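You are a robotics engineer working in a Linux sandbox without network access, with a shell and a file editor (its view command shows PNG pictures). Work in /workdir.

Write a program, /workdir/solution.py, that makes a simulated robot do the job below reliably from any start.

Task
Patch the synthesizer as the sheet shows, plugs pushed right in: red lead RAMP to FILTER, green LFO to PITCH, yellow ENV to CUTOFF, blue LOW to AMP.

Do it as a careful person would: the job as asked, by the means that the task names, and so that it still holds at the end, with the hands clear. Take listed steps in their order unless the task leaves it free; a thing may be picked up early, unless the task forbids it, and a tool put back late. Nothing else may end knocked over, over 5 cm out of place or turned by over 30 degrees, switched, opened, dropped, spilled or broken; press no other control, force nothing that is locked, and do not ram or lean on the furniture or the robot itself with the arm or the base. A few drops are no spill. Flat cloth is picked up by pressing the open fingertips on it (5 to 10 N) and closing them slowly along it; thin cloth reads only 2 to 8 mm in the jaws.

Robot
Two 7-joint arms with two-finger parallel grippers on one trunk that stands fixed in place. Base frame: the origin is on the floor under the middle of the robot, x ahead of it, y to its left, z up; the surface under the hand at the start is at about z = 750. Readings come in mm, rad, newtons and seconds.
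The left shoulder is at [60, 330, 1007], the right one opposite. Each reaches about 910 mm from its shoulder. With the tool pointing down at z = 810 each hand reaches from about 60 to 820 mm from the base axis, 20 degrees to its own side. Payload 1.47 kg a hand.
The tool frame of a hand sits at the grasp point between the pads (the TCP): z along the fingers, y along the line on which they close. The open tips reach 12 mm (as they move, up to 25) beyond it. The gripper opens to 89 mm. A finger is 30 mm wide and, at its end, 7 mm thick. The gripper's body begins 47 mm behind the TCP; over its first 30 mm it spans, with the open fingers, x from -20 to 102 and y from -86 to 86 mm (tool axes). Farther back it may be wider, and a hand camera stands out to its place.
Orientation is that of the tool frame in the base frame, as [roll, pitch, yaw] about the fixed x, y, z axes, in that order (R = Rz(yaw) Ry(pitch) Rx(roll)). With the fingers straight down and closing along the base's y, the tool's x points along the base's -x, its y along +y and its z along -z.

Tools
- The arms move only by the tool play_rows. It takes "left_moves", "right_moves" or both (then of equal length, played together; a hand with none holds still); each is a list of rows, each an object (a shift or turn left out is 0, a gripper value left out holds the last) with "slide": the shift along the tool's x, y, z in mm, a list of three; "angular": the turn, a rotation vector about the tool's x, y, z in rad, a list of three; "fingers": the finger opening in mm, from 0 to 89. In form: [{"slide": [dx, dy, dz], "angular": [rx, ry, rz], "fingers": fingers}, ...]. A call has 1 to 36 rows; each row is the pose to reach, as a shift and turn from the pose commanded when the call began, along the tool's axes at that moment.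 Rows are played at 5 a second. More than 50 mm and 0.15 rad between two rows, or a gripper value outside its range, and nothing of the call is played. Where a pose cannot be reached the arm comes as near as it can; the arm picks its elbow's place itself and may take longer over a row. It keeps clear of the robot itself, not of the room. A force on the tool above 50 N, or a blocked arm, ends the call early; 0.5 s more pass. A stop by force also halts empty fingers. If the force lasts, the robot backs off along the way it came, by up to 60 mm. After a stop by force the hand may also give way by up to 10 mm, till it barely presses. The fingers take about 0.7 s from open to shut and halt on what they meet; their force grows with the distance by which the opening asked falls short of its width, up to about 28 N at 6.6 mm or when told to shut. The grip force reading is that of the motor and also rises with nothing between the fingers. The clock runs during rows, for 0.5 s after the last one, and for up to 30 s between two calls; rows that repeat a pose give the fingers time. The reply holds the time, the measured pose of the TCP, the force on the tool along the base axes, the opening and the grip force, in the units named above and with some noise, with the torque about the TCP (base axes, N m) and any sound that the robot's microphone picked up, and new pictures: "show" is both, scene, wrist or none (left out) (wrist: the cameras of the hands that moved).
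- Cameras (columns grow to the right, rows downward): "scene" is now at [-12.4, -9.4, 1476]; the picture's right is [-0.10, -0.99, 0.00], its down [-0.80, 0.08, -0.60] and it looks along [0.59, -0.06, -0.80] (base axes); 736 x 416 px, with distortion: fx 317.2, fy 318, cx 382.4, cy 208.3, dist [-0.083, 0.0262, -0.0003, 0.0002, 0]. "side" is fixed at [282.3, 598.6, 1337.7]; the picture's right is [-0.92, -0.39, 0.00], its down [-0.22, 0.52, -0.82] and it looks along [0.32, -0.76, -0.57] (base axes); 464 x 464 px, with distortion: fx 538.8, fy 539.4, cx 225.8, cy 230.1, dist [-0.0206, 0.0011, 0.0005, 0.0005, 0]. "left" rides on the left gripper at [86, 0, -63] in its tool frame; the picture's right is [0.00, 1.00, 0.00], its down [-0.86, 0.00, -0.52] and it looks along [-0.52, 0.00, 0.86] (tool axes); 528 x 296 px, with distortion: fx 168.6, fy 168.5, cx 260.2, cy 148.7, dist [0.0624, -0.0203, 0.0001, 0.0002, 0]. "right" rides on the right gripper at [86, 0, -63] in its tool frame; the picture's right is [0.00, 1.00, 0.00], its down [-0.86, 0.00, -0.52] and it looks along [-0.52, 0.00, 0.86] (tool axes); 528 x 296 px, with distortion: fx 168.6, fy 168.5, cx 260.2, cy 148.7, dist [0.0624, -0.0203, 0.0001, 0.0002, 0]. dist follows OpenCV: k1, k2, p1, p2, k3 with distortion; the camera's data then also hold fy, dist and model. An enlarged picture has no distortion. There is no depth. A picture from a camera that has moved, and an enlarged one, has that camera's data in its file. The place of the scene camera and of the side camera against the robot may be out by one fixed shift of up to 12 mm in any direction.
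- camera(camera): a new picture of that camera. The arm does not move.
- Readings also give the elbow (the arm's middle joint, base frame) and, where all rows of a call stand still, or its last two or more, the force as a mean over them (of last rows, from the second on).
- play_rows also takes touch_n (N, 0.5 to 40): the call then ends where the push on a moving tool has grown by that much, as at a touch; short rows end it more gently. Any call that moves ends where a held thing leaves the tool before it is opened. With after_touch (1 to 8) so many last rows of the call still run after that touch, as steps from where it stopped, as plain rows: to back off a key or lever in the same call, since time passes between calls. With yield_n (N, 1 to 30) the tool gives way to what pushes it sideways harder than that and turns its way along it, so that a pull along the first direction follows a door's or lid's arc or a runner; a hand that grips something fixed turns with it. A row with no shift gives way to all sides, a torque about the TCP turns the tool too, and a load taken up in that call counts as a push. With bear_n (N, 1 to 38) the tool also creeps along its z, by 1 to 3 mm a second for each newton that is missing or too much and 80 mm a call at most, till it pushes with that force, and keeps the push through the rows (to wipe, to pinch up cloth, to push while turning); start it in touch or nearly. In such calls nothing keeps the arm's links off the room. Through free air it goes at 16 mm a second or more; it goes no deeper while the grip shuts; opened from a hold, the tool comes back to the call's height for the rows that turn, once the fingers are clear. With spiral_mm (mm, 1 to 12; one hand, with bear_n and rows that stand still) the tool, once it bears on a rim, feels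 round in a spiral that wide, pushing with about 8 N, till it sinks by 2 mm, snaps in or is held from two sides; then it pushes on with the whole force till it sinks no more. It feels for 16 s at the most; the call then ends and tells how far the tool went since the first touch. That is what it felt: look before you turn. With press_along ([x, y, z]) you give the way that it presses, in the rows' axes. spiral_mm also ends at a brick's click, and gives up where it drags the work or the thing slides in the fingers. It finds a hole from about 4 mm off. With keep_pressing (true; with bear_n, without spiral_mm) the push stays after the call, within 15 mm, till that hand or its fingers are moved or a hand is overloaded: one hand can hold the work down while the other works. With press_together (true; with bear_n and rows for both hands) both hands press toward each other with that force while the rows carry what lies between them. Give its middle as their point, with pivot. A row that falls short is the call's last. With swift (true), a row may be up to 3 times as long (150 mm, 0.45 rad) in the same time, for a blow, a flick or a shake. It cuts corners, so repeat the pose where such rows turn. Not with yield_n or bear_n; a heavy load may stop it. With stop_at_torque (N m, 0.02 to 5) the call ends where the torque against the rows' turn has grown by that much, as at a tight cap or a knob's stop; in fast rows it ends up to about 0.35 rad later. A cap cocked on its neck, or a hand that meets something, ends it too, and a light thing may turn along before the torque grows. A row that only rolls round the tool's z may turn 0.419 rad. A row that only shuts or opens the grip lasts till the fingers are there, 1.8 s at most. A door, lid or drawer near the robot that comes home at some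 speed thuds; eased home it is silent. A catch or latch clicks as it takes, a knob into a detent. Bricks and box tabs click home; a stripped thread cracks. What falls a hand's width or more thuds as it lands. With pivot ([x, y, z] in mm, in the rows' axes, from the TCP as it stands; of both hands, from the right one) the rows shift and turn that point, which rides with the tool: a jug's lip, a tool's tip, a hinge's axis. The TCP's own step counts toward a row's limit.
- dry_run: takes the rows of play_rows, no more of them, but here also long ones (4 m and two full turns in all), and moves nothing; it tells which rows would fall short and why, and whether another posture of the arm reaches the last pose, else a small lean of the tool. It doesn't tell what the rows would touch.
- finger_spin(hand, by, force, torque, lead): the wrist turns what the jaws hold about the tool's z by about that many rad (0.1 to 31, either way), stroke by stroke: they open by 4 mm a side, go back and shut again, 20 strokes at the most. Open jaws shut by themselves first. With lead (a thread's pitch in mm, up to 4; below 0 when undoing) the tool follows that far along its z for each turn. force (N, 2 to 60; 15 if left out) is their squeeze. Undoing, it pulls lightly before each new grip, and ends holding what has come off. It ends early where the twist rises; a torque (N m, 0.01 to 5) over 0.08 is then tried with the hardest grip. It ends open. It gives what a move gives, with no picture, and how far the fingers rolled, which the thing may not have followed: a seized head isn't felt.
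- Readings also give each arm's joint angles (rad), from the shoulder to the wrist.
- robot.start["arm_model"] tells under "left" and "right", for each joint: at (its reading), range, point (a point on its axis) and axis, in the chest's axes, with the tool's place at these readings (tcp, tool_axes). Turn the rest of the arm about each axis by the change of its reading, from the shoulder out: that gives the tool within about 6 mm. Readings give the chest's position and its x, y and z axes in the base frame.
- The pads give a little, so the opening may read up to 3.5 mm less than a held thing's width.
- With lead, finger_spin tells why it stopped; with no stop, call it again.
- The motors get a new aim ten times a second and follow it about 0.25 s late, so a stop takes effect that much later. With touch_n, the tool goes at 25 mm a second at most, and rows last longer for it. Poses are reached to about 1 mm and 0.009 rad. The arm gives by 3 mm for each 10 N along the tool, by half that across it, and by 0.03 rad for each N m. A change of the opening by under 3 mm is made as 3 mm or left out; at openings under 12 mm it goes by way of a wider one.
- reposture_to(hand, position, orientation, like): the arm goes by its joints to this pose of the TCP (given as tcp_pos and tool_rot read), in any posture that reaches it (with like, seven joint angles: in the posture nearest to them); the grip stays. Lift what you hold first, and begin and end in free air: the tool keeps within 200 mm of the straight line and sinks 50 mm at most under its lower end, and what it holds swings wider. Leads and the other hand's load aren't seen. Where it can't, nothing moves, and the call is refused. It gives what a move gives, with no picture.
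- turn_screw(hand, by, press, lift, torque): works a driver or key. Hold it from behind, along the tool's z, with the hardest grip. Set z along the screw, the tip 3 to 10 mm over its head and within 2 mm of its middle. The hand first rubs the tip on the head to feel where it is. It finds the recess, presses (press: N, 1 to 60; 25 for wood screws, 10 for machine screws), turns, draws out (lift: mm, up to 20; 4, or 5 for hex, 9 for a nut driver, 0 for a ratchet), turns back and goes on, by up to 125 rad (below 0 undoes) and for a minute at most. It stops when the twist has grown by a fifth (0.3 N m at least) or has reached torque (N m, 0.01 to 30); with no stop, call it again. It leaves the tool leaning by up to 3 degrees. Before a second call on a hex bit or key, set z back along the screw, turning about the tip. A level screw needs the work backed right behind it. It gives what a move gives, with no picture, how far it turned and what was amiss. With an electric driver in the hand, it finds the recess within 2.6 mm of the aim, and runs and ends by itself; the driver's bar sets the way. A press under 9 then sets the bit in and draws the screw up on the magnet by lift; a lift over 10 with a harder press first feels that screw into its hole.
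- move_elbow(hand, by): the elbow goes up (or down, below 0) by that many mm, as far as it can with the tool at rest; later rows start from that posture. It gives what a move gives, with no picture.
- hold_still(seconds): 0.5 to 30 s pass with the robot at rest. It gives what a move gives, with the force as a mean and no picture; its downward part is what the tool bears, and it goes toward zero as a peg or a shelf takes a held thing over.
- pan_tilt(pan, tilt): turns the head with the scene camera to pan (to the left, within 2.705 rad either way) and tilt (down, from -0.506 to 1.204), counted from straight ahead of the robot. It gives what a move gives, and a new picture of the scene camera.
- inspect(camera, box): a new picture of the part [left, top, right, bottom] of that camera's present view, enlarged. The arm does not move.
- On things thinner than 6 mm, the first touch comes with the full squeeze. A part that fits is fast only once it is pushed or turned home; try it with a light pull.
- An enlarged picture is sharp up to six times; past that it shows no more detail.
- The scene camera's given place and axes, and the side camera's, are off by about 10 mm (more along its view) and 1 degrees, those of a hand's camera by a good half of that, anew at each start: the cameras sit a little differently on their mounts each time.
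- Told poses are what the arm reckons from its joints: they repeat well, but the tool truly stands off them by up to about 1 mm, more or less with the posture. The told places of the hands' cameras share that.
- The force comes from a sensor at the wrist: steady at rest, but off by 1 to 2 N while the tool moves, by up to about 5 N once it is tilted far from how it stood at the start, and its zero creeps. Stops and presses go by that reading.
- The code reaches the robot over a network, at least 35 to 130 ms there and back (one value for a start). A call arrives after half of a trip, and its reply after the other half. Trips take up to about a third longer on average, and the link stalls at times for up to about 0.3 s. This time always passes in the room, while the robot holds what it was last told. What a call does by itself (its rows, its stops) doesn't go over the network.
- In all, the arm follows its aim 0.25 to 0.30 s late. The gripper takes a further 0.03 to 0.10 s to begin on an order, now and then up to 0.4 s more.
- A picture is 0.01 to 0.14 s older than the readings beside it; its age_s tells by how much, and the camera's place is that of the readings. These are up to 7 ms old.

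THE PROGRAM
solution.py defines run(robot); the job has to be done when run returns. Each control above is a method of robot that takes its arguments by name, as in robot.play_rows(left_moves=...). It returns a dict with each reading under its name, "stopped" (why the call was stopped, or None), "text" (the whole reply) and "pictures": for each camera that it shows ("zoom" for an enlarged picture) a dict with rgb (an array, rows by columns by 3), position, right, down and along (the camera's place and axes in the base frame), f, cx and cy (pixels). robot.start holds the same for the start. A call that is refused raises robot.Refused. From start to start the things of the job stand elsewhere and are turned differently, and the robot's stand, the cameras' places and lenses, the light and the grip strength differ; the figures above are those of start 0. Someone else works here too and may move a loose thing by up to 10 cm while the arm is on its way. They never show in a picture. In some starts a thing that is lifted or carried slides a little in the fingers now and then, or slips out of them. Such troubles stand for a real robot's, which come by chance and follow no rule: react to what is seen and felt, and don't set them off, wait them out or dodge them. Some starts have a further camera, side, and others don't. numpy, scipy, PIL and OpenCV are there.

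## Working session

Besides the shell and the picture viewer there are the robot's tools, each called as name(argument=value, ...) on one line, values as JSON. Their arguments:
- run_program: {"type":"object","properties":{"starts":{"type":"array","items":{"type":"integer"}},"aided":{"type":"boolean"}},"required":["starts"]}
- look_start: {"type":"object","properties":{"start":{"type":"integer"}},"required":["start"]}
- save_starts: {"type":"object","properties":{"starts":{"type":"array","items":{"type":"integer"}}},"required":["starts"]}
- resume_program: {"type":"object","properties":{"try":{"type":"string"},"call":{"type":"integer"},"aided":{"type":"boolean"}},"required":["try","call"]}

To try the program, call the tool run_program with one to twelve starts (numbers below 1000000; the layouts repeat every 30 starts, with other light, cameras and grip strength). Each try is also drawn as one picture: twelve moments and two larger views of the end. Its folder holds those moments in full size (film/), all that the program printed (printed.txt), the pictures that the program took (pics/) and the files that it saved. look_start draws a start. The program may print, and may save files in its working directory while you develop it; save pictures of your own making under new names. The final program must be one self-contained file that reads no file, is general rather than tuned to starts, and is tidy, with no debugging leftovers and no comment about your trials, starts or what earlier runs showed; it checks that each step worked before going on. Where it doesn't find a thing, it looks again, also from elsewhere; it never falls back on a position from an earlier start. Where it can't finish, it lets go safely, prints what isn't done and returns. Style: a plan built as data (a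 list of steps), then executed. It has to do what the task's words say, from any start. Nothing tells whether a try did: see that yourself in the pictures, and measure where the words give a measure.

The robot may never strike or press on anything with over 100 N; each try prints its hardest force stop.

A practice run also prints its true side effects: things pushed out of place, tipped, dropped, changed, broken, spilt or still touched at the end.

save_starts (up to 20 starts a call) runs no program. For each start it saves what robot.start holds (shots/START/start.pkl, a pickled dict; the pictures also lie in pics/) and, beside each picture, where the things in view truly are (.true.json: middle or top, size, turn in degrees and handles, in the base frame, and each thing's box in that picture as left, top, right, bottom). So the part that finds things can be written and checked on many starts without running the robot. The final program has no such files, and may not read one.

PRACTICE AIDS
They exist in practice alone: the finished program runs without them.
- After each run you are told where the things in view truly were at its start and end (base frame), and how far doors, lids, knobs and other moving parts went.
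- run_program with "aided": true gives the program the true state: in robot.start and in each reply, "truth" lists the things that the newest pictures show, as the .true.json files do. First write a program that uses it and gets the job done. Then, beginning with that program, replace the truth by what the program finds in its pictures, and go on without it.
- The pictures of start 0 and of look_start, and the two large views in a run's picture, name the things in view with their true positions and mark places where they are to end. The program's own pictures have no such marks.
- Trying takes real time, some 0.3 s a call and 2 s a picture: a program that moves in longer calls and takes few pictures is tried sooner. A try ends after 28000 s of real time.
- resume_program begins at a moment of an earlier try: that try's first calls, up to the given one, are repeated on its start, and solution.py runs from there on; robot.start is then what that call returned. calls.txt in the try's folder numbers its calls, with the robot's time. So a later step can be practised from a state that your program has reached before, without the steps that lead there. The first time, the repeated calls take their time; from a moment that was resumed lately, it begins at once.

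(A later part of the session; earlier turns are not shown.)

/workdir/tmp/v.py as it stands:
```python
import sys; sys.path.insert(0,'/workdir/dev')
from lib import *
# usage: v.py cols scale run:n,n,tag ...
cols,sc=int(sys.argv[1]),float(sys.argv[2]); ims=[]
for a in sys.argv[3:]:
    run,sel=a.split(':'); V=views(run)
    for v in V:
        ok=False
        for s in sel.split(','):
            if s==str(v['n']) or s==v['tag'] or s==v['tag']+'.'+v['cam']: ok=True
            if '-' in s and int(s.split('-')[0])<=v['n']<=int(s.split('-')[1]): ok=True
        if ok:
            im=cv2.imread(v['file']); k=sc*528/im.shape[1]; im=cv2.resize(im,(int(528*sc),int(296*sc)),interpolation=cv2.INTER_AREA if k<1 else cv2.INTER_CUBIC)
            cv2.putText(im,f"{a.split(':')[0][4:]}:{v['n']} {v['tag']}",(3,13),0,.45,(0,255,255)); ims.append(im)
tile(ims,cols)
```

```bash
cd /workdir && sed -i "s/print('way', VARIANT, best % 3, _os.getcwd())/print(f'way {VARIANT} {best % 3} {_os.getcwd()}')/" src/y_exp.py; time V=1 X=y_exp.py python3 dev/mock.py 0 1 5 9 10 11 2>&1 | cut -c1-150 | grep -A1 "==\|LFO"
```

```text
== 0 [525. -92.   0.] ~2.4 ~1.1 ~1.7 ~0.9
  FILTER l [494. 211.] 4 lean 9  c4.3 ~1.2 lay 0 ~1.1 az -97 ~2.1 ~0.6
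--
  LFO    l [298.  -2.] 0 lean 9  c4.3 ~0.7 ~1.2
  !! way 1 0 /workdir az 23 ~2.2
--
== 1 [ 539.   -139.      1.99] ~2.4 ~1.0 ~1.4 ~1.2
  FILTER l [407.  90.] 37 lean 9  c4.1 ~1.5 lay 9 ~1.2 az -98 ~2.1 ~0.9 ~0.8
--
  LFO    l [310. -29.] -7 lean 9  c4.3 ~1.0 ~1.2
  !! way 1 0 /workdir az 15 ~1.8
--
== 5 [672.    19.    -6.96] ~2.6 ~0.9 ~1.5 ~0.8
  FILTER l [488. 317.] -3 lean 9  c4.0 ~1.2 lay 27 ~0.9 az -82 ~1.9 ~0.9 ~0.5
--
  LFO    l [456. 108.] 2 lean 9  c4.3 ~1.2 ~0.9
  !! way 1 0 /workdir az 23 ~1.9
--
== 9 [597.    75.    -2.98] ~2.3 ~1.0 ~1.4 ~0.8
  FILTER l [465. 388.] 24 lean 9  c4.0 ~1.8 lay 0 ~0.9 az -90 ~2.0 ~0.7
--
  LFO    l [375. 177.] -3 lean 9  c4.6 ~1.4 ~0.6
  !! way 1 0 /workdir az 22 ~2.2
--
== 10 [575.   -25.    -1.99] ~2.4 ~1.0 ~1.4 ~1.1
  FILTER l [566. 307.] -17 lean 9  c4.1 ~1.0 lay 0 ~1.0 az -90 ~2.0 ~0.8
--
  LFO    l [351.  73.] -2 lean 9  c4.3 ~1.5 ~0.8
  !! way 1 0 /workdir az 22 ~2.0
--
== 11 [626.   -35.    -2.98] ~2.6 ~1.0 ~1.4 ~1.2
  FILTER l [576. 257.] 17 lean 9  c4.0 ~1.4 lay 0 ~1.1 az -82 ~1.9 ~1.0
--
  LFO    l [404.  67.] -3 lean 9  c4.3 ~1.1 ~0.8
  !! way 1 0 /workdir az 22 ~1.7
real	0m23.281s
user	0m45.358s
sys	0m0.347s
```

```bash
cd /workdir && dev/mk.sh src/y_exp.py src/z_dev.py
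```

```text
1887 solution.py
```

run_program(starts=[180,181,185,189,120,121,125,129,150,151,155,159], aided=true)

```text
start 180: the program ran to its end; ended at 585 s after 331 calls; force stops 0; side effects: none; picture: runs/031_start180/film.png
truly, at the start (base frame, mm): red patch lead middle [630.0, 198.0, 753.0]; red plug middle [500.0, 211.0, 757.0], turned 94.0 degrees; red plug middle [502.0, 170.0, 757.0], turned 94.0 degrees; green patch lead middle [491.0, 71.0, 753.0]; green plug middle [379.0, 50.0, 757.0], turned 89.0 degrees; green plug middle [378.0, 8.0, 757.0], turned 89.0 degrees; yellow patch lead middle [658.0, -267.0, 753.0]; yellow plug middle [530.0, -249.0, 757.0], turned 90.0 degrees; yellow plug middle [530.0, -291.0, 757.0], turned 90.0 degrees; blue patch lead middle [694.0, -401.0, 753.0]; blue plug middle [571.0, -355.0, 757.0], turned 78.0 degrees; blue plug middle [562.0, -396.0, 757.0], turned 79.0 degrees; synthesizer tune knob middle [580.0, -8.0, 814.0], turned to 135.0 degrees (shut 0.0, open 270.0); synthesizer speed knob middle [581.0, -64.0, 814.0], turned to 135.0 degrees (shut 0.0, open 270.0); synthesizer level knob middle [581.0, -176.0, 814.0], turned to 135.0 degrees (shut 0.0, open 270.0); patch synthesizer middle [525.0, -92.0, 779.0], turned -90.0 degrees
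truly, at the end (base frame, mm): red patch lead middle [630.0, 198.0, 753.0]; red plug middle [500.0, 211.0, 757.0], turned 94.0 degrees; red plug middle [502.0, 170.0, 757.0], turned 94.0 degrees; green patch lead middle [491.0, 71.0, 753.0]; green plug middle [379.0, 50.0, 757.0], turned 89.0 degrees; green plug middle [378.0, 8.0, 757.0], turned 89.0 degrees; yellow patch lead middle [658.0, -267.0, 753.0]; yellow plug middle [530.0, -249.0, 757.0], turned 90.0 degrees; yellow plug middle [530.0, -291.0, 757.0], turned 90.0 degrees; blue patch lead middle [694.0, -401.0, 753.0]; blue plug middle [571.0, -355.0, 757.0], turned 78.0 degrees; blue plug middle [562.0, -396.0, 757.0], turned 79.0 degrees; synthesizer level knob middle [581.0, -176.0, 814.0], turned to 135.0 degrees (shut 0.0, open 270.0)
truly, parts that move: synthesizer tune knob turns from 0 (shut) to 270 (open) degrees: 135 at the start, 135 to 135 on the way, 135 at the end; synthesizer speed knob turns from 0 (shut) to 270 (open) degrees: 135 at the start, 135 to 135 on the way, 135 at the end; synthesizer level knob turns from 0 (shut) to 270 (open) degrees: 135 at the start, 135 to 135 on the way, 135 at the end; synthesizer decay knob turns from 0 (shut) to 270 (open) degrees: 135 at the start, 135 to 135 on the way, 135 at the end
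calibrate the cameras on the synthesizer's panel: the views of the panel do not agree
calibrate the cameras on the synthesizer's panel: the views of the panel do not agree
calibrate the cameras on the synthesizer's panel: the views of the panel do not agree
calibrate the cameras on the synthesizer's panel: the views of the panel do not agree
calibrate the cameras on the synthesizer's panel: the views of the panel do not agree
calibrate the cameras on the synthesizer's panel: the views of the panel do not agree
calibrate the cameras on the synthesizer's panel: the views of the panel do not agree
calibrate the cameras on the synthesizer's panel: the views of the panel do not agree
calibrate the cameras on the synthesizer's panel: the views of the panel do not agree
calibrate the cameras on the synthesizer's panel: the views of the panel do not agree
calibrate the cameras on the synthesizer's panel: the views of the panel do not agree
calibrate the cameras on the synthesizer's panel: the views of the panel do not agree
Not done: calibrate the cameras on the synthesizer's panel; push a red plug into FILTER; push a red plug into RAMP; push a green plug into PITCH; push a green plug into LFO

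start 181: the program ran to its end; ended at 418 s after 180 calls; force stops 0; side effects: none; picture: runs/031_start181/film.png
truly, at the start (base frame, mm): red patch lead middle [504.0, 188.0, 753.0]; red plug middle [387.0, 127.0, 757.0], turned 127.0 degrees; red plug middle [412.0, 93.0, 757.0], turned 127.0 degrees; green patch lead middle [766.0, 59.0, 753.0]; green plug middle [637.0, 86.0, 757.0], turned 87.0 degrees; green plug middle [635.0, 44.0, 757.0], turned 87.0 degrees; yellow patch lead middle [513.0, -323.0, 753.0]; yellow plug middle [399.0, -257.0, 757.0], turned 69.0 degrees; yellow plug middle [384.0, -296.0, 757.0], turned 69.0 degrees; blue patch lead middle [646.0, -471.0, 753.0]; blue plug middle [527.0, -416.0, 757.0], turned 74.0 degrees; blue plug middle [516.0, -456.0, 757.0], turned 74.0 degrees; synthesizer level knob middle [597.0, -222.0, 814.0], turned to 135.0 degrees (shut 0.0, open 270.0); synthesizer decay knob middle [596.0, -166.0, 814.0], turned to 135.0 degrees (shut 0.0, open 270.0); synthesizer tune knob middle [592.0, -54.0, 814.0], turned to 135.0 degrees (shut 0.0, open 270.0); patch synthesizer middle [539.0, -139.0, 779.0], turned -88.0 degrees
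truly, at the end (base frame, mm): red patch lead middle [560.0, -120.0, 887.0]; red plug middle [536.0, -50.0, 813.0], turned -93.0 degrees; red plug middle [490.0, -96.0, 813.0], turned -1.0 degrees; green patch lead middle [558.0, -89.0, 920.0]; green plug middle [488.0, -51.0, 813.0], turned -5.0 degrees; green plug middle [539.0, -139.0, 813.0], turned 157.0 degrees; yellow patch lead middle [513.0, -323.0, 753.0]; yellow plug middle [399.0, -257.0, 757.0], turned 69.0 degrees; yellow plug middle [384.0, -296.0, 757.0], turned 69.0 degrees; blue patch lead middle [646.0, -471.0, 753.0]; blue plug middle [527.0, -416.0, 757.0], turned 74.0 degrees; blue plug middle [516.0, -456.0, 757.0], turned 74.0 degrees; synthesizer level knob middle [597.0, -222.0, 814.0], turned to 135.0 degrees (shut 0.0, open 270.0); synthesizer decay knob middle [596.0, -166.0, 814.0], turned to 135.0 degrees (shut 0.0, open 270.0)
truly, parts that move: synthesizer level knob turns from 0 (shut) to 270 (open) degrees: 135 at the start, 135 to 135 on the way, 135 at the end; synthesizer decay knob turns from 0 (shut) to 270 (open) degrees: 135 at the start, 135 to 135 on the way, 135 at the end; synthesizer tune knob turns from 0 (shut) to 270 (open) degrees: 135 at the start, 135 to 135 on the way, 135 at the end; synthesizer speed knob turns from 0 (shut) to 270 (open) degrees: 135 at the start, 135 to 135 on the way, 135 at the end
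way 0 0 /workdir/runs/031_start181
The synthesizer is patched.

start 185: the program ran to its end; ended at 458 s after 194 calls; force stops 0; side effects: none; picture: runs/031_start185/film.png
truly, at the start (base frame, mm): red patch lead middle [623.0, 289.0, 753.0]; red plug middle [494.0, 317.0, 757.0], turned 87.0 degrees; red plug middle [492.0, 275.0, 757.0], turned 87.0 degrees; green patch lead middle [610.0, 141.0, 753.0]; green plug middle [481.0, 117.0, 757.0], turned 110.0 degrees; green plug middle [495.0, 78.0, 757.0], turned 110.0 degrees; yellow patch lead middle [631.0, -130.0, 753.0]; yellow plug middle [502.0, -97.0, 757.0], turned 94.0 degrees; yellow plug middle [504.0, -139.0, 757.0], turned 94.0 degrees; blue patch lead middle [736.0, -340.0, 753.0]; blue plug middle [627.0, -267.0, 757.0], turned 66.0 degrees; blue plug middle [610.0, -305.0, 757.0], turned 66.0 degrees; synthesizer level knob middle [716.0, -71.0, 814.0], turned to 135.0 degrees (shut 0.0, open 270.0); synthesizer decay knob middle [724.0, -16.0, 814.0], turned to 135.0 degrees (shut 0.0, open 270.0); patch synthesizer middle [672.0, 19.0, 779.0], turned -97.0 degrees; synthesizer tune knob middle [738.0, 95.0, 814.0], turned to 135.0 degrees (shut 0.0, open 270.0)
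truly, at the end (base frame, mm): red patch lead middle [696.0, 38.0, 894.0]; red plug middle [683.0, 108.0, 813.0], turned -114.0 degrees; red plug middle [629.0, 70.0, 813.0], turned 15.0 degrees; green patch lead middle [709.0, 50.0, 909.0]; green plug middle [635.0, 115.0, 813.0], turned 24.0 degrees; green plug middle [671.0, 19.0, 813.0], turned 134.0 degrees; yellow patch lead middle [631.0, -130.0, 753.0]; yellow plug middle [501.0, -97.0, 757.0], turned 93.0 degrees; yellow plug middle [504.0, -139.0, 757.0], turned 94.0 degrees; blue patch lead middle [736.0, -340.0, 753.0]; blue plug middle [627.0, -267.0, 757.0], turned 66.0 degrees; blue plug middle [610.0, -305.0, 757.0], turned 66.0 degrees
truly, parts that move: synthesizer level knob turns from 0 (shut) to 270 (open) degrees: 135 at the start, 135 to 135 on the way, 135 at the end; synthesizer decay knob turns from 0 (shut) to 270 (open) degrees: 135 at the start, 135 to 135 on the way, 135 at the end; synthesizer tune knob turns from 0 (shut) to 270 (open) degrees: 135 at the start, 135 to 135 on the way, 135 at the end; synthesizer speed knob turns from 0 (shut) to 270 (open) degrees: 135 at the start, 135 to 135 on the way, 135 at the end
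way 0 0 /workdir/runs/031_start185
The synthesizer is patched.

start 189: the program ran to its end; ended at 461 s after 213 calls; force stops 0; side effects: none; picture: runs/031_start189/film.png
truly, at the start (base frame, mm): red patch lead middle [598.0, 424.0, 753.0]; red plug middle [471.0, 390.0, 757.0], turned 114.0 degrees; red plug middle [488.0, 352.0, 757.0], turned 114.0 degrees; green patch lead middle [594.0, 344.0, 753.0]; green plug middle [476.0, 284.0, 757.0], turned 126.0 degrees; green plug middle [501.0, 251.0, 757.0], turned 126.0 degrees; yellow patch lead middle [551.0, -28.0, 753.0]; yellow plug middle [422.0, -6.0, 757.0], turned 90.0 degrees; yellow plug middle [421.0, -48.0, 757.0], turned 90.0 degrees; blue patch lead middle [625.0, -139.0, 753.0]; blue plug middle [493.0, -136.0, 757.0], turned 98.0 degrees; blue plug middle [499.0, -178.0, 757.0], turned 98.0 degrees; synthesizer level knob middle [649.0, -12.0, 814.0], turned to 135.0 degrees (shut 0.0, open 270.0); synthesizer decay knob middle [651.0, 44.0, 814.0], turned to 135.0 degrees (shut 0.0, open 270.0); patch synthesizer middle [597.0, 75.0, 779.0], turned -93.0 degrees; synthesizer tune knob middle [657.0, 156.0, 814.0], turned to 135.0 degrees (shut 0.0, open 270.0)
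truly, at the end (base frame, mm): red patch lead middle [614.0, 103.0, 858.0]; red plug middle [551.0, 122.0, 813.0], turned -5.0 degrees; red plug middle [601.0, 165.0, 813.0], turned 43.0 degrees; green patch lead middle [627.0, 94.0, 853.0]; green plug middle [553.0, 167.0, 813.0], turned 4.0 degrees; green plug middle [597.0, 75.0, 813.0], turned 112.0 degrees; yellow patch lead middle [551.0, -28.0, 753.0]; yellow plug middle [422.0, -6.0, 757.0], turned 90.0 degrees; yellow plug middle [421.0, -48.0, 757.0], turned 90.0 degrees; blue patch lead middle [625.0, -139.0, 753.0]; blue plug middle [493.0, -136.0, 757.0], turned 98.0 degrees; blue plug middle [499.0, -178.0, 757.0], turned 98.0 degrees
truly, parts that move: synthesizer level knob turns from 0 (shut) to 270 (open) degrees: 135 at the start, 135 to 135 on the way, 135 at the end; synthesizer decay knob turns from 0 (shut) to 270 (open) degrees: 135 at the start, 135 to 135 on the way, 135 at the end; synthesizer tune knob turns from 0 (shut) to 270 (open) degrees: 135 at the start, 135 to 135 on the way, 135 at the end; synthesizer speed knob turns from 0 (shut) to 270 (open) degrees: 135 at the start, 135 to 135 on the way, 135 at the end
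way 0 0 /workdir/runs/031_start189
push a green plug into LFO: the green plug has turned between the pads
way 0 0 /workdir/runs/031_start189
The synthesizer is patched.

start 120: the program ran to its end; ended at 437 s after 185 calls; force stops 0; side effects: none; picture: runs/031_start120/film.png
truly, at the start (base frame, mm): red patch lead middle [630.0, 198.0, 753.0]; red plug middle [500.0, 211.0, 757.0], turned 94.0 degrees; red plug middle [502.0, 170.0, 757.0], turned 94.0 degrees; green patch lead middle [491.0, 71.0, 753.0]; green plug middle [379.0, 50.0, 757.0], turned 89.0 degrees; green plug middle [378.0, 8.0, 757.0], turned 89.0 degrees; yellow patch lead middle [658.0, -267.0, 753.0]; yellow plug middle [530.0, -249.0, 757.0], turned 90.0 degrees; yellow plug middle [530.0, -291.0, 757.0], turned 90.0 degrees; blue patch lead middle [694.0, -401.0, 753.0]; blue plug middle [571.0, -355.0, 757.0], turned 78.0 degrees; blue plug middle [562.0, -396.0, 757.0], turned 79.0 degrees; synthesizer level knob middle [581.0, -176.0, 814.0], turned to 135.0 degrees (shut 0.0, open 270.0); synthesizer tune knob middle [580.0, -8.0, 814.0], turned to 135.0 degrees (shut 0.0, open 270.0); synthesizer decay knob middle [581.0, -120.0, 814.0], turned to 135.0 degrees (shut 0.0, open 270.0); patch synthesizer middle [525.0, -92.0, 779.0], turned -90.0 degrees
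truly, at the end (base frame, mm): red patch lead middle [538.0, -83.0, 858.0]; red plug middle [477.0, -47.0, 813.0], turned -2.0 degrees; red plug middle [524.0, -2.0, 813.0], turned 49.0 degrees; green patch lead middle [549.0, -19.0, 880.0]; green plug middle [476.0, -2.0, 813.0], turned -12.0 degrees; green plug middle [525.0, -92.0, 813.0], turned 152.0 degrees; yellow patch lead middle [658.0, -267.0, 753.0]; yellow plug middle [530.0, -249.0, 757.0], turned 90.0 degrees; yellow plug middle [530.0, -291.0, 757.0], turned 90.0 degrees; blue patch lead middle [694.0, -401.0, 753.0]; blue plug middle [571.0, -355.0, 757.0], turned 78.0 degrees; blue plug middle [562.0, -396.0, 757.0], turned 79.0 degrees; synthesizer level knob middle [581.0, -176.0, 814.0], turned to 135.0 degrees (shut 0.0, open 270.0)
truly, parts that move: synthesizer level knob turns from 0 (shut) to 270 (open) degrees: 135 at the start, 135 to 135 on the way, 135 at the end; synthesizer tune knob turns from 0 (shut) to 270 (open) degrees: 135 at the start, 135 to 135 on the way, 135 at the end; synthesizer decay knob turns from 0 (shut) to 270 (open) degrees: 135 at the start, 135 to 135 on the way, 135 at the end; synthesizer speed knob turns from 0 (shut) to 270 (open) degrees: 135 at the start, 135 to 135 on the way, 135 at the end
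way 1 0 /workdir/runs/031_start120
The synthesizer is patched.

start 121: the program ran to its end; ended at 432 s after 182 calls; force stops 0; side effects: none; picture: runs/031_start121/film.png
truly, at the start (base frame, mm): red patch lead middle [504.0, 188.0, 753.0]; red plug middle [387.0, 127.0, 757.0], turned 127.0 degrees; red plug middle [412.0, 94.0, 757.0], turned 127.0 degrees; green patch lead middle [766.0, 59.0, 753.0]; green plug middle [637.0, 87.0, 757.0], turned 87.0 degrees; green plug middle [635.0, 45.0, 757.0], turned 87.0 degrees; yellow patch lead middle [513.0, -323.0, 753.0]; yellow plug middle [399.0, -257.0, 757.0], turned 69.0 degrees; yellow plug middle [384.0, -296.0, 757.0], turned 69.0 degrees; blue patch lead middle [647.0, -471.0, 753.0]; blue plug middle [527.0, -416.0, 757.0], turned 74.0 degrees; blue plug middle [516.0, -456.0, 757.0], turned 74.0 degrees; synthesizer level knob middle [597.0, -221.0, 814.0], turned to 135.0 degrees (shut 0.0, open 270.0); synthesizer decay knob middle [596.0, -166.0, 814.0], turned to 135.0 degrees (shut 0.0, open 270.0); patch synthesizer middle [539.0, -139.0, 779.0], turned -88.0 degrees; synthesizer speed knob middle [594.0, -110.0, 814.0], turned to 135.0 degrees (shut 0.0, open 270.0)
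truly, at the end (base frame, mm): red patch lead middle [562.0, -120.0, 874.0]; red plug middle [536.0, -49.0, 813.0], turned -104.0 degrees; red plug middle [490.0, -96.0, 813.0], turned -2.0 degrees; green patch lead middle [577.0, -80.0, 887.0]; green plug middle [488.0, -51.0, 813.0], turned 2.0 degrees; green plug middle [539.0, -139.0, 813.0], turned 146.0 degrees; yellow patch lead middle [513.0, -323.0, 753.0]; yellow plug middle [399.0, -257.0, 757.0], turned 69.0 degrees; yellow plug middle [384.0, -296.0, 757.0], turned 69.0 degrees; blue patch lead middle [647.0, -471.0, 753.0]; blue plug middle [527.0, -416.0, 757.0], turned 74.0 degrees; blue plug middle [516.0, -456.0, 757.0], turned 74.0 degrees; synthesizer level knob middle [597.0, -221.0, 814.0], turned to 135.0 degrees (shut 0.0, open 270.0); synthesizer decay knob middle [596.0, -166.0, 814.0], turned to 135.0 degrees (shut 0.0, open 270.0)
truly, parts that move: synthesizer level knob turns from 0 (shut) to 270 (open) degrees: 135 at the start, 135 to 135 on the way, 135 at the end; synthesizer decay knob turns from 0 (shut) to 270 (open) degrees: 135 at the start, 135 to 135 on the way, 135 at the end; synthesizer speed knob turns from 0 (shut) to 270 (open) degrees: 135 at the start, 135 to 135 on the way, 135 at the end; synthesizer tune knob turns from 0 (shut) to 270 (open) degrees: 135 at the start, 135 to 135 on the way, 135 at the end
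way 1 0 /workdir/runs/031_start121
The synthesizer is patched.

start 125: the program ran to its end; ended at 455 s after 204 calls; force stops 0; side effects: none; picture: runs/031_start125/film.png
truly, at the start (base frame, mm): red patch lead middle [623.0, 289.0, 753.0]; red plug middle [494.0, 317.0, 757.0], turned 87.0 degrees; red plug middle [492.0, 275.0, 757.0], turned 87.0 degrees; green patch lead middle [610.0, 141.0, 753.0]; green plug middle [481.0, 117.0, 757.0], turned 110.0 degrees; green plug middle [495.0, 78.0, 757.0], turned 110.0 degrees; yellow patch lead middle [631.0, -130.0, 753.0]; yellow plug middle [502.0, -97.0, 757.0], turned 94.0 degrees; yellow plug middle [504.0, -139.0, 757.0], turned 94.0 degrees; blue patch lead middle [736.0, -340.0, 753.0]; blue plug middle [627.0, -267.0, 757.0], turned 66.0 degrees; blue plug middle [610.0, -305.0, 757.0], turned 66.0 degrees; patch synthesizer middle [672.0, 19.0, 779.0], turned -97.0 degrees; synthesizer level knob middle [716.0, -71.0, 814.0], turned to 135.0 degrees (shut 0.0, open 270.0); synthesizer tune knob middle [738.0, 95.0, 814.0], turned to 135.0 degrees (shut 0.0, open 270.0); synthesizer speed knob middle [731.0, 40.0, 814.0], turned to 135.0 degrees (shut 0.0, open 270.0)
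truly, at the end (base frame, mm): red patch lead middle [697.0, 35.0, 883.0]; red plug middle [684.0, 109.0, 813.0], turned -115.0 degrees; red plug middle [630.0, 70.0, 813.0], turned 1.0 degrees; green patch lead middle [717.0, 58.0, 901.0]; green plug middle [636.0, 115.0, 813.0], turned 31.0 degrees; green plug middle [672.0, 19.0, 813.0], turned 130.0 degrees; yellow patch lead middle [631.0, -130.0, 753.0]; yellow plug middle [502.0, -97.0, 757.0], turned 94.0 degrees; yellow plug middle [504.0, -139.0, 757.0], turned 94.0 degrees; blue patch lead middle [736.0, -340.0, 753.0]; blue plug middle [627.0, -267.0, 757.0], turned 66.0 degrees; blue plug middle [610.0, -305.0, 757.0], turned 66.0 degrees
truly, parts that move: synthesizer level knob turns from 0 (shut) to 270 (open) degrees: 135 at the start, 135 to 135 on the way, 135 at the end; synthesizer tune knob turns from 0 (shut) to 270 (open) degrees: 135 at the start, 135 to 135 on the way, 135 at the end; synthesizer speed knob turns from 0 (shut) to 270 (open) degrees: 135 at the start, 135 to 135 on the way, 135 at the end; synthesizer decay knob turns from 0 (shut) to 270 (open) degrees: 135 at the start, 135 to 135 on the way, 135 at the end
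way 1 0 /workdir/runs/031_start125
The synthesizer is patched.

start 129: the program ran to its end; ended at 372 s after 180 calls; force stops 0; side effects: none; picture: runs/031_start129/film.png
truly, at the start (base frame, mm): red patch lead middle [598.0, 424.0, 753.0]; red plug middle [471.0, 390.0, 757.0], turned 114.0 degrees; red plug middle [488.0, 352.0, 757.0], turned 114.0 degrees; green patch lead middle [594.0, 344.0, 753.0]; green plug middle [476.0, 284.0, 757.0], turned 126.0 degrees; green plug middle [501.0, 251.0, 757.0], turned 126.0 degrees; yellow patch lead middle [551.0, -28.0, 753.0]; yellow plug middle [422.0, -6.0, 757.0], turned 90.0 degrees; yellow plug middle [421.0, -48.0, 757.0], turned 90.0 degrees; blue patch lead middle [625.0, -139.0, 753.0]; blue plug middle [493.0, -136.0, 757.0], turned 98.0 degrees; blue plug middle [499.0, -178.0, 757.0], turned 98.0 degrees; synthesizer tune knob middle [657.0, 156.0, 814.0], turned to 135.0 degrees (shut 0.0, open 270.0); synthesizer speed knob middle [654.0, 100.0, 814.0], turned to 135.0 degrees (shut 0.0, open 270.0); patch synthesizer middle [597.0, 75.0, 779.0], turned -93.0 degrees; synthesizer decay knob middle [651.0, 44.0, 814.0], turned to 135.0 degrees (shut 0.0, open 270.0)
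truly, at the end (base frame, mm): red patch lead middle [635.0, 128.0, 886.0]; red plug middle [551.0, 122.0, 813.0], turned 0.0 degrees; red plug middle [601.0, 165.0, 813.0], turned 59.0 degrees; green patch lead middle [639.0, 119.0, 886.0]; green plug middle [553.0, 167.0, 813.0], turned 4.0 degrees; green plug middle [597.0, 75.0, 813.0], turned 151.0 degrees; yellow patch lead middle [551.0, -28.0, 753.0]; yellow plug middle [422.0, -6.0, 757.0], turned 90.0 degrees; yellow plug middle [421.0, -48.0, 757.0], turned 90.0 degrees; blue patch lead middle [625.0, -139.0, 753.0]; blue plug middle [493.0, -136.0, 757.0], turned 98.0 degrees; blue plug middle [499.0, -178.0, 757.0], turned 98.0 degrees
truly, parts that move: synthesizer tune knob turns from 0 (shut) to 270 (open) degrees: 135 at the start, 135 to 135 on the way, 135 at the end; synthesizer speed knob turns from 0 (shut) to 270 (open) degrees: 135 at the start, 135 to 135 on the way, 135 at the end; synthesizer decay knob turns from 0 (shut) to 270 (open) degrees: 135 at the start, 135 to 135 on the way, 135 at the end; synthesizer level knob turns from 0 (shut) to 270 (open) degrees: 135 at the start, 135 to 135 on the way, 135 at the end
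way 1 0 /workdir/runs/031_start129
The synthesizer is patched.

start 150: the program ran to its end; ended at 872 s after 412 calls; force stops 0; side effects: none; picture: runs/031_start150/film.png
truly, at the start (base frame, mm): red patch lead middle [630.0, 198.0, 753.0]; red plug middle [500.0, 211.0, 757.0], turned 94.0 degrees; red plug middle [502.0, 170.0, 757.0], turned 94.0 degrees; green patch lead middle [491.0, 71.0, 753.0]; green plug middle [379.0, 50.0, 757.0], turned 89.0 degrees; green plug middle [378.0, 8.0, 757.0], turned 89.0 degrees; yellow patch lead middle [658.0, -267.0, 753.0]; yellow plug middle [530.0, -249.0, 757.0], turned 90.0 degrees; yellow plug middle [530.0, -291.0, 757.0], turned 90.0 degrees; blue patch lead middle [694.0, -401.0, 753.0]; blue plug middle [571.0, -355.0, 757.0], turned 78.0 degrees; blue plug middle [562.0, -396.0, 757.0], turned 79.0 degrees; synthesizer level knob middle [581.0, -176.0, 814.0], turned to 135.0 degrees (shut 0.0, open 270.0); synthesizer decay knob middle [581.0, -120.0, 814.0], turned to 135.0 degrees (shut 0.0, open 270.0); patch synthesizer middle [525.0, -92.0, 779.0], turned -90.0 degrees; synthesizer speed knob middle [581.0, -64.0, 814.0], turned to 135.0 degrees (shut 0.0, open 270.0)
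truly, at the end (base frame, mm): red patch lead middle [516.0, -88.0, 840.0]; red plug middle [524.0, -2.0, 813.0], turned -158.0 degrees; red plug middle [477.0, -47.0, 813.0], turned -19.0 degrees; green patch lead middle [543.0, -46.0, 862.0]; green plug middle [476.0, -2.0, 813.0], turned -5.0 degrees; green plug middle [525.0, -92.0, 813.0], turned -77.0 degrees; yellow patch lead middle [658.0, -267.0, 753.0]; yellow plug middle [530.0, -249.0, 757.0], turned 90.0 degrees; yellow plug middle [530.0, -291.0, 757.0], turned 90.0 degrees; blue patch lead middle [694.0, -401.0, 753.0]; blue plug middle [571.0, -355.0, 757.0], turned 78.0 degrees; blue plug middle [562.0, -396.0, 757.0], turned 79.0 degrees; synthesizer level knob middle [581.0, -176.0, 814.0], turned to 135.0 degrees (shut 0.0, open 270.0)
truly, parts that move: synthesizer level knob turns from 0 (shut) to 270 (open) degrees: 135 at the start, 135 to 135 on the way, 135 at the end; synthesizer decay knob turns from 0 (shut) to 270 (open) degrees: 135 at the start, 135 to 135 on the way, 135 at the end; synthesizer speed knob turns from 0 (shut) to 270 (open) degrees: 135 at the start, 135 to 135 on the way, 135 at the end; synthesizer tune knob turns from 0 (shut) to 270 (open) degrees: 135 at the start, 135 to 135 on the way, 135 at the end
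push a red plug into FILTER: the red plug has turned between the pads
push a red plug into RAMP: the red plug has turned between the pads
way 2 0 /workdir/runs/031_start150
push a green plug into LFO: the green plug did not snap into LFO
way 2 0 /workdir/runs/031_start150
push a green plug into LFO: the green plug has turned between the pads
way 2 0 /workdir/runs/031_start150
push a green plug into LFO: the green plug has turned between the pads
way 2 0 /workdir/runs/031_start150
The synthesizer is patched.

start 151: the program ran to its end; ended at 396 s after 187 calls; force stops 0; side effects: none; picture: runs/031_start151/film.png
truly, at the start (base frame, mm): red patch lead middle [504.0, 188.0, 753.0]; red plug middle [387.0, 127.0, 757.0], turned 127.0 degrees; red plug middle [412.0, 94.0, 757.0], turned 127.0 degrees; green patch lead middle [766.0, 59.0, 753.0]; green plug middle [637.0, 87.0, 757.0], turned 87.0 degrees; green plug middle [635.0, 45.0, 757.0], turned 87.0 degrees; yellow patch lead middle [513.0, -323.0, 753.0]; yellow plug middle [399.0, -257.0, 757.0], turned 69.0 degrees; yellow plug middle [384.0, -296.0, 757.0], turned 69.0 degrees; blue patch lead middle [647.0, -471.0, 753.0]; blue plug middle [527.0, -416.0, 757.0], turned 74.0 degrees; blue plug middle [516.0, -456.0, 757.0], turned 74.0 degrees; synthesizer tune knob middle [592.0, -54.0, 814.0], turned to 135.0 degrees (shut 0.0, open 270.0); synthesizer speed knob middle [594.0, -110.0, 814.0], turned to 135.0 degrees (shut 0.0, open 270.0); patch synthesizer middle [539.0, -139.0, 779.0], turned -88.0 degrees; synthesizer decay knob middle [596.0, -166.0, 814.0], turned to 135.0 degrees (shut 0.0, open 270.0)
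truly, at the end (base frame, mm): red patch lead middle [566.0, -108.0, 851.0]; red plug middle [536.0, -49.0, 813.0], turned -106.0 degrees; red plug middle [490.0, -96.0, 813.0], turned 1.0 degrees; green patch lead middle [566.0, -124.0, 860.0]; green plug middle [488.0, -51.0, 813.0], turned -4.0 degrees; green plug middle [539.0, -139.0, 813.0], turned 156.0 degrees; yellow patch lead middle [513.0, -323.0, 753.0]; yellow plug middle [399.0, -257.0, 757.0], turned 69.0 degrees; yellow plug middle [384.0, -296.0, 757.0], turned 69.0 degrees; blue patch lead middle [647.0, -471.0, 753.0]; blue plug middle [527.0, -416.0, 757.0], turned 74.0 degrees; blue plug middle [516.0, -456.0, 757.0], turned 74.0 degrees; synthesizer level knob middle [597.0, -222.0, 814.0], turned to 135.0 degrees (shut 0.0, open 270.0); synthesizer decay knob middle [596.0, -166.0, 814.0], turned to 135.0 degrees (shut 0.0, open 270.0)
truly, parts that move: synthesizer tune knob turns from 0 (shut) to 270 (open) degrees: 135 at the start, 135 to 135 on the way, 135 at the end; synthesizer speed knob turns from 0 (shut) to 270 (open) degrees: 135 at the start, 135 to 135 on the way, 135 at the end; synthesizer decay knob turns from 0 (shut) to 270 (open) degrees: 135 at the start, 135 to 135 on the way, 135 at the end; synthesizer level knob turns from 0 (shut) to 270 (open) degrees: 135 at the start, 135 to 135 on the way, 135 at the end
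way 2 0 /workdir/runs/031_start151
The synthesizer is patched.

start 155: the program ran to its end; ended at 448 s after 197 calls; force stops 0; side effects: none; picture: runs/031_start155/film.png
truly, at the start (base frame, mm): red patch lead middle [623.0, 289.0, 753.0]; red plug middle [494.0, 317.0, 757.0], turned 87.0 degrees; red plug middle [492.0, 275.0, 757.0], turned 87.0 degrees; green patch lead middle [610.0, 141.0, 753.0]; green plug middle [481.0, 117.0, 757.0], turned 110.0 degrees; green plug middle [495.0, 78.0, 757.0], turned 110.0 degrees; yellow patch lead middle [631.0, -130.0, 753.0]; yellow plug middle [502.0, -97.0, 757.0], turned 94.0 degrees; yellow plug middle [504.0, -139.0, 757.0], turned 94.0 degrees; blue patch lead middle [736.0, -340.0, 753.0]; blue plug middle [627.0, -267.0, 757.0], turned 66.0 degrees; blue plug middle [610.0, -305.0, 757.0], turned 66.0 degrees; synthesizer tune knob middle [738.0, 95.0, 814.0], turned to 135.0 degrees (shut 0.0, open 270.0); patch synthesizer middle [672.0, 19.0, 779.0], turned -97.0 degrees; synthesizer speed knob middle [731.0, 40.0, 814.0], turned to 135.0 degrees (shut 0.0, open 270.0); synthesizer decay knob middle [724.0, -16.0, 814.0], turned to 135.0 degrees (shut 0.0, open 270.0)
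truly, at the end (base frame, mm): red patch lead middle [696.0, 38.0, 894.0]; red plug middle [683.0, 108.0, 813.0], turned -113.0 degrees; red plug middle [630.0, 69.0, 813.0], turned -2.0 degrees; green patch lead middle [711.0, 54.0, 907.0]; green plug middle [635.0, 114.0, 813.0], turned 20.0 degrees; green plug middle [671.0, 19.0, 813.0], turned 133.0 degrees; yellow patch lead middle [631.0, -131.0, 753.0]; yellow plug middle [502.0, -97.0, 757.0], turned 93.0 degrees; yellow plug middle [504.0, -139.0, 757.0], turned 94.0 degrees; blue patch lead middle [736.0, -340.0, 753.0]; blue plug middle [627.0, -267.0, 757.0], turned 66.0 degrees; blue plug middle [610.0, -305.0, 757.0], turned 66.0 degrees
truly, parts that move: synthesizer tune knob turns from 0 (shut) to 270 (open) degrees: 135 at the start, 135 to 135 on the way, 135 at the end; synthesizer speed knob turns from 0 (shut) to 270 (open) degrees: 135 at the start, 135 to 135 on the way, 135 at the end; synthesizer decay knob turns from 0 (shut) to 270 (open) degrees: 135 at the start, 135 to 135 on the way, 135 at the end; synthesizer level knob turns from 0 (shut) to 270 (open) degrees: 135 at the start, 135 to 135 on the way, 135 at the end
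way 2 0 /workdir/runs/031_start155
The synthesizer is patched.

start 159: the program ran to its end; ended at 396 s after 182 calls; force stops 0; side effects: none; picture: runs/031_start159/film.png
truly, at the start (base frame, mm): red patch lead middle [598.0, 424.0, 753.0]; red plug middle [471.0, 390.0, 757.0], turned 114.0 degrees; red plug middle [488.0, 352.0, 757.0], turned 114.0 degrees; green patch lead middle [594.0, 344.0, 753.0]; green plug middle [476.0, 284.0, 757.0], turned 126.0 degrees; green plug middle [501.0, 251.0, 757.0], turned 126.0 degrees; yellow patch lead middle [551.0, -28.0, 753.0]; yellow plug middle [422.0, -6.0, 757.0], turned 90.0 degrees; yellow plug middle [421.0, -48.0, 757.0], turned 90.0 degrees; blue patch lead middle [625.0, -139.0, 753.0]; blue plug middle [493.0, -136.0, 757.0], turned 98.0 degrees; blue plug middle [499.0, -178.0, 757.0], turned 98.0 degrees; synthesizer level knob middle [649.0, -12.0, 814.0], turned to 135.0 degrees (shut 0.0, open 270.0); synthesizer decay knob middle [651.0, 44.0, 814.0], turned to 135.0 degrees (shut 0.0, open 270.0); patch synthesizer middle [597.0, 75.0, 779.0], turned -93.0 degrees; synthesizer tune knob middle [657.0, 156.0, 814.0], turned to 135.0 degrees (shut 0.0, open 270.0)
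truly, at the end (base frame, mm): red patch lead middle [631.0, 134.0, 899.0]; red plug middle [551.0, 122.0, 813.0], turned 4.0 degrees; red plug middle [601.0, 165.0, 813.0], turned 42.0 degrees; green patch lead middle [639.0, 120.0, 888.0]; green plug middle [553.0, 167.0, 813.0], turned 2.0 degrees; green plug middle [597.0, 75.0, 813.0], turned 151.0 degrees; yellow patch lead middle [551.0, -28.0, 753.0]; yellow plug middle [422.0, -6.0, 757.0], turned 90.0 degrees; yellow plug middle [421.0, -48.0, 757.0], turned 90.0 degrees; blue patch lead middle [625.0, -139.0, 753.0]; blue plug middle [493.0, -136.0, 757.0], turned 98.0 degrees; blue plug middle [499.0, -178.0, 757.0], turned 98.0 degrees
truly, parts that move: synthesizer level knob turns from 0 (shut) to 270 (open) degrees: 135 at the start, 135 to 135 on the way, 135 at the end; synthesizer decay knob turns from 0 (shut) to 270 (open) degrees: 135 at the start, 135 to 135 on the way, 135 at the end; synthesizer tune knob turns from 0 (shut) to 270 (open) degrees: 135 at the start, 135 to 135 on the way, 135 at the end; synthesizer speed knob turns from 0 (shut) to 270 (open) degrees: 135 at the start, 135 to 135 on the way, 135 at the end
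way 2 0 /workdir/runs/031_start159
The synthesizer is patched.
```

```bash
cd /workdir; head -40 runs/031_start180/out.txt | cut -c1-200; python3 tmp/v.py 3 1.1 031_180:1-34
```

```text
[34 58]   cal 2.54 [10, 9, 8, 9, 6, 10, 9]
[34 58] !! calibrate the cameras on the synthesizer's panel: the views of the panel do not agree
[61 106]   cal 2.58 [10, 9, 8, 9, 8, 9, 9]
[61 106] !! calibrate the cameras on the synthesizer's panel: the views of the panel do not agree
[88 154]   cal 2.45 [10, 8, 8, 9, 6, 10, 9]
[88 154]   cal 2.81 [10, 8, 9, 9, 9, 10, 9]
[88 154] !! calibrate the cameras on the synthesizer's panel: the views of the panel do not agree
[115 203]   cal 2.94 [10, 8, 8, 9, 9, 9, 9]
[115 203] !! calibrate the cameras on the synthesizer's panel: the views of the panel do not agree
[142 251]   cal 2.65 [10, 9, 8, 9, 9, 9, 9]
[142 251] !! calibrate the cameras on the synthesizer's panel: the views of the panel do not agree
[169 299]   cal 2.74 [10, 8, 8, 9, 9, 10, 9]
[169 299] !! calibrate the cameras on the synthesizer's panel: the views of the panel do not agree
[196 347]   cal 3.0 [10, 8, 8, 9, 9, 9, 9]
[196 347] !! calibrate the cameras on the synthesizer's panel: the views of the panel do not agree
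[223 396]   cal 3.02 [10, 9, 8, 9, 9, 9, 9]
[223 396] !! calibrate the cameras on the synthesizer's panel: the views of the panel do not agree
[250 442]   cal 2.96 [10, 8, 8, 9, 9, 10, 9]
[250 442] !! calibrate the cameras on the synthesizer's panel: the views of the panel do not agree
[277 491]   cal 2.76 [10, 9, 8, 9, 9, 9, 9]
[277 491] !! calibrate the cameras on the synthesizer's panel: the views of the panel do not agree
[304 537]   cal 2.96 [10, 9, 8, 9, 9, 9, 9]
[304 537] !! calibrate the cameras on the synthesizer's panel: the views of the panel do not agree
[331 585]   cal 2.9 [10, 8, 8, 9, 9, 10, 9]
[331 585] !! calibrate the cameras on the synthesizer's panel: the views of the panel do not agree
[331 585] !! Not done: calibrate the cameras on the synthesizer's panel; push a red plug into FILTER; push a red plug into RAMP; push a green plug into PITCH; push a green plug into LFO
```

View /workdir/tmp/m.png

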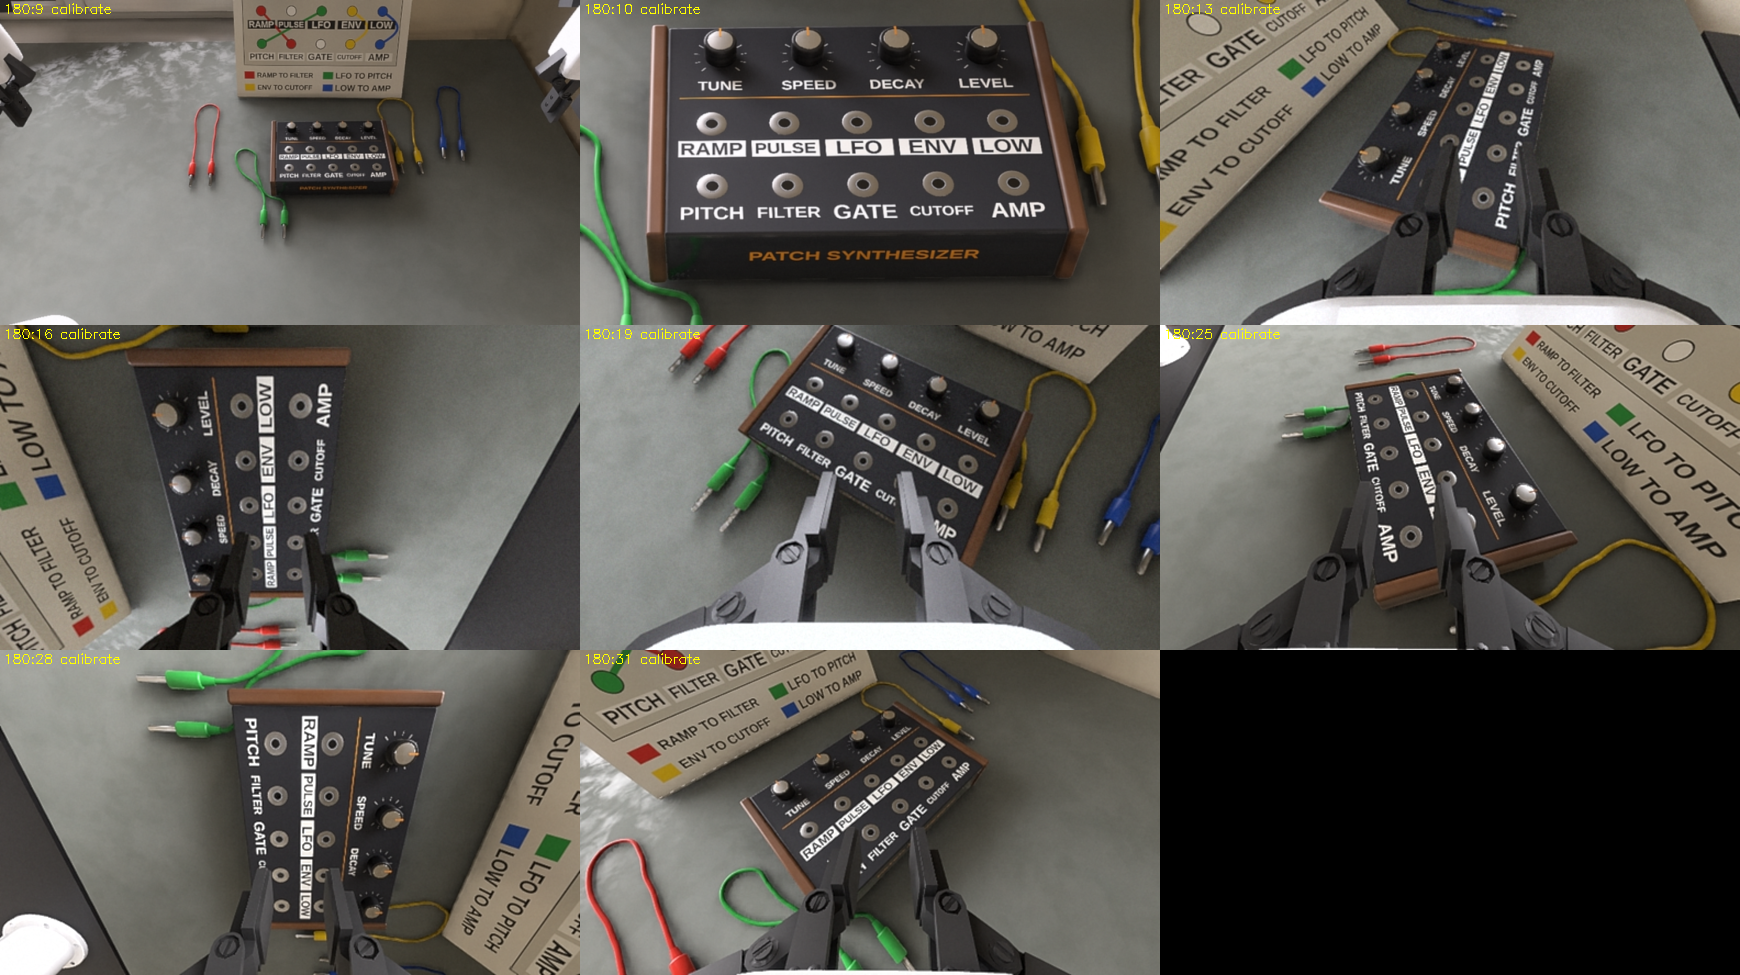

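```bash
cd /workdir && for d in runs/02[5-9]_start* runs/031_start*; do echo -n "$(basename $d | sed 's/_start/_/') $(grep '  cal ' $d/out.txt | head -3 | awk '{printf "%s ",$4}'); "; done; echo; ls dev tmp | tr '\n' ' '; cat tmp/reg.py | head -40
```

```text
025_1 1.12 1.12 0.88 ; 025_10 1.6 1.65 1.42 ; 025_12 0.99 1.0 0.74 ; 025_13 0.98 0.97 0.83 ; 025_15 1.69 1.61 1.3 ; 025_18 1.03 0.97 0.7 ; 025_2 1.17 1.12 1.0 ; 025_21 1.41 1.4 1.18 ; 025_24 1.21 1.24 1.13 ; 025_5 1.7 1.76 1.74 ; 025_7 0.71 0.79 0.61 ; 025_8 1.01 1.01 0.58 ; 026_8 ; 027_33 1.22 1.2 1.05 ; 027_34 0.76 0.76 0.6 ; 027_35 1.18 1.18 0.99 ; 027_36 1.14 1.2 0.85 ; 027_38 1.3 1.27 0.94 ; 027_40 1.21 1.18 1.08 ; 027_49 1.35 1.35 1.12 ; 027_51 1.54 1.5 1.18 ; 027_52 1.46 1.44 1.35 ; 027_54 0.85 0.86 0.54 ; 027_55 1.18 1.17 0.93 ; 027_56 1.07 1.06 0.81 ; 028_41 1.1 1.11 0.85 ; 028_44 1.86 1.95 1.75 ; 028_46 1.14 1.15 1.0 ; 028_50 1.24 1.26 1.08 ; 028_53 0.98 0.98 0.84 ; 028_57 1.15 1.14 0.95 ; 028_58 1.42 1.4 1.23 ; 028_59 1.44 1.36 1.02 ; 028_60 1.11 1.1 0.66 ; 028_77 1.38 1.4 0.98 ; 028_81 1.41 1.46 1.29 ; 028_99 0.87 0.91 0.76 ; 029_111 0.81 0.8 0.54 ; 029_118 1.23 1.25 1.04 ; 029_88 1.09 1.08 0.75 ; 031_120 1.0 1.0 0.92 ; 031_121 1.54 1.55 1.47 ; 031_125 1.36 1.34 1.13 ; 031_129 1.1 1.14 1.09 ; 031_150 1.46 1.41 1.47 ; 031_151 1.15 1.18 0.91 ; 031_155 0.96 0.93 0.71 ; 031_159 1.35 1.4 1.1 ; 031_180 2.54 2.58 2.45 ; 031_181 0.97 1.01 0.73 ; 031_185 1.28 1.31 1.04 ; 031_189 1.78 1.71 1.42 ; 
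dev: b0.py e1.py e2.py k0.py lib.py mk.sh mock.py  tmp: b.py c.py c21.py dbg.py fh.py flip.py g.py h.py h2.pkl h2.py h3.py hue.py j.py j2.py jj.py kin.py lay.py lfo.py m.png m0.png mk1.py mock.txt mont.py mp.py o.sh ov.py ov0.png ov1.png ov2.png ov2.py ov3.png ov3.py ov4.png p.py path.py reg.py s.py sheet.py sol_022.py sol_025.py sol_030.py src_014 src_022 src_025 src_028 src_030 sub.py t.py t2.py under.py v.py w.py x_peck.py x_tilt.py # regression of the survey (loose plugs + seated check) on stored views
import sys,os; sys.path.insert(0,'/workdir/dev')
from lib import *
from multiprocessing import Pool
G=build(['a_head.py','b_arm.py','c_view.py','d_panel.py','e_plugs.py','f_bench.py']); globals().update(G)
def mk(v):
    c=Cam(v['cam']); c.fix=v['fix']; return View(c,load(v['file']))
def job(run):
    out=[]; sheet=None
    V=[v for v in views(run) if v['tag']=='survey']
    for w,v in list(zip(V[0::2],V[1::2])):
        if not v['truth']: continue
        b=Bench(0); b.panel.pose,b.panel.z=v['panel']; b.sheet=sheet
        for colour,*jacks in PATCH:
            for j in jacks:
                if any(dist(t['centre'],b.socket(j).shoulder+6.5*UP)<5 for t in v['truth'] if t['name']==colour+' plug'): b.entered[j]=colour; b.home.add(j)
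        true=dict(b.entered); b.check_seated(mk(v))
        for j in true:
            if j not in b.home: out.append(('forgot',run,v['n'],j))
        b.seated=true; b.find_leads(mk(w)); sheet=b.sheet
        for c in COLOURS:
            T=[t for t in w['truth'] if t['name']==c+' plug' and not any(dist(t['centre'],b.socket(j).shoulder+6.5*UP)<5 for j in true)]
            for t in T:
                if t['centre'][2]>800: continue
                d=[(dist(p.shoulder+6.5*p.tail,t['centre']),p) for p in b.loose[c]]
                e,p=min(d,key=lambda x:x[0]) if d else (99,None)
                if e>25: out.append(('missed',run,w['n'],c))
                elif abs(np.arcsin(p.tail[2])/DEG-(90-t['tilt']))>20: out.append(('slope',run,w['n'],c+f"{np.arcsin(p.tail[2])/DEG:.0f}/{90-t['tilt']:.0f}"))
                else: out.append(('ok',e))
    return out
if __name__=='__main__':
    runs=[os.path.basename(d).replace('_start','_') for d in sorted(glob.glob('/workdir/runs/'+sys.argv[1]+'_start*'))]
    with Pool(2) as P: R=sum(P.map(job,runs),[])
    print(Counter(r[0] for r in R),np.percentile([r[1] for r in R if r[0]=='ok'],[50,90,99]))
    print('  ',' '.join(f"{r[0][:2]}:{r[1]}:{r[2]}{r[3]}" for r in R if r[0]!='ok'))grep: runs/026_start8/out.txt: No such file or directory
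```

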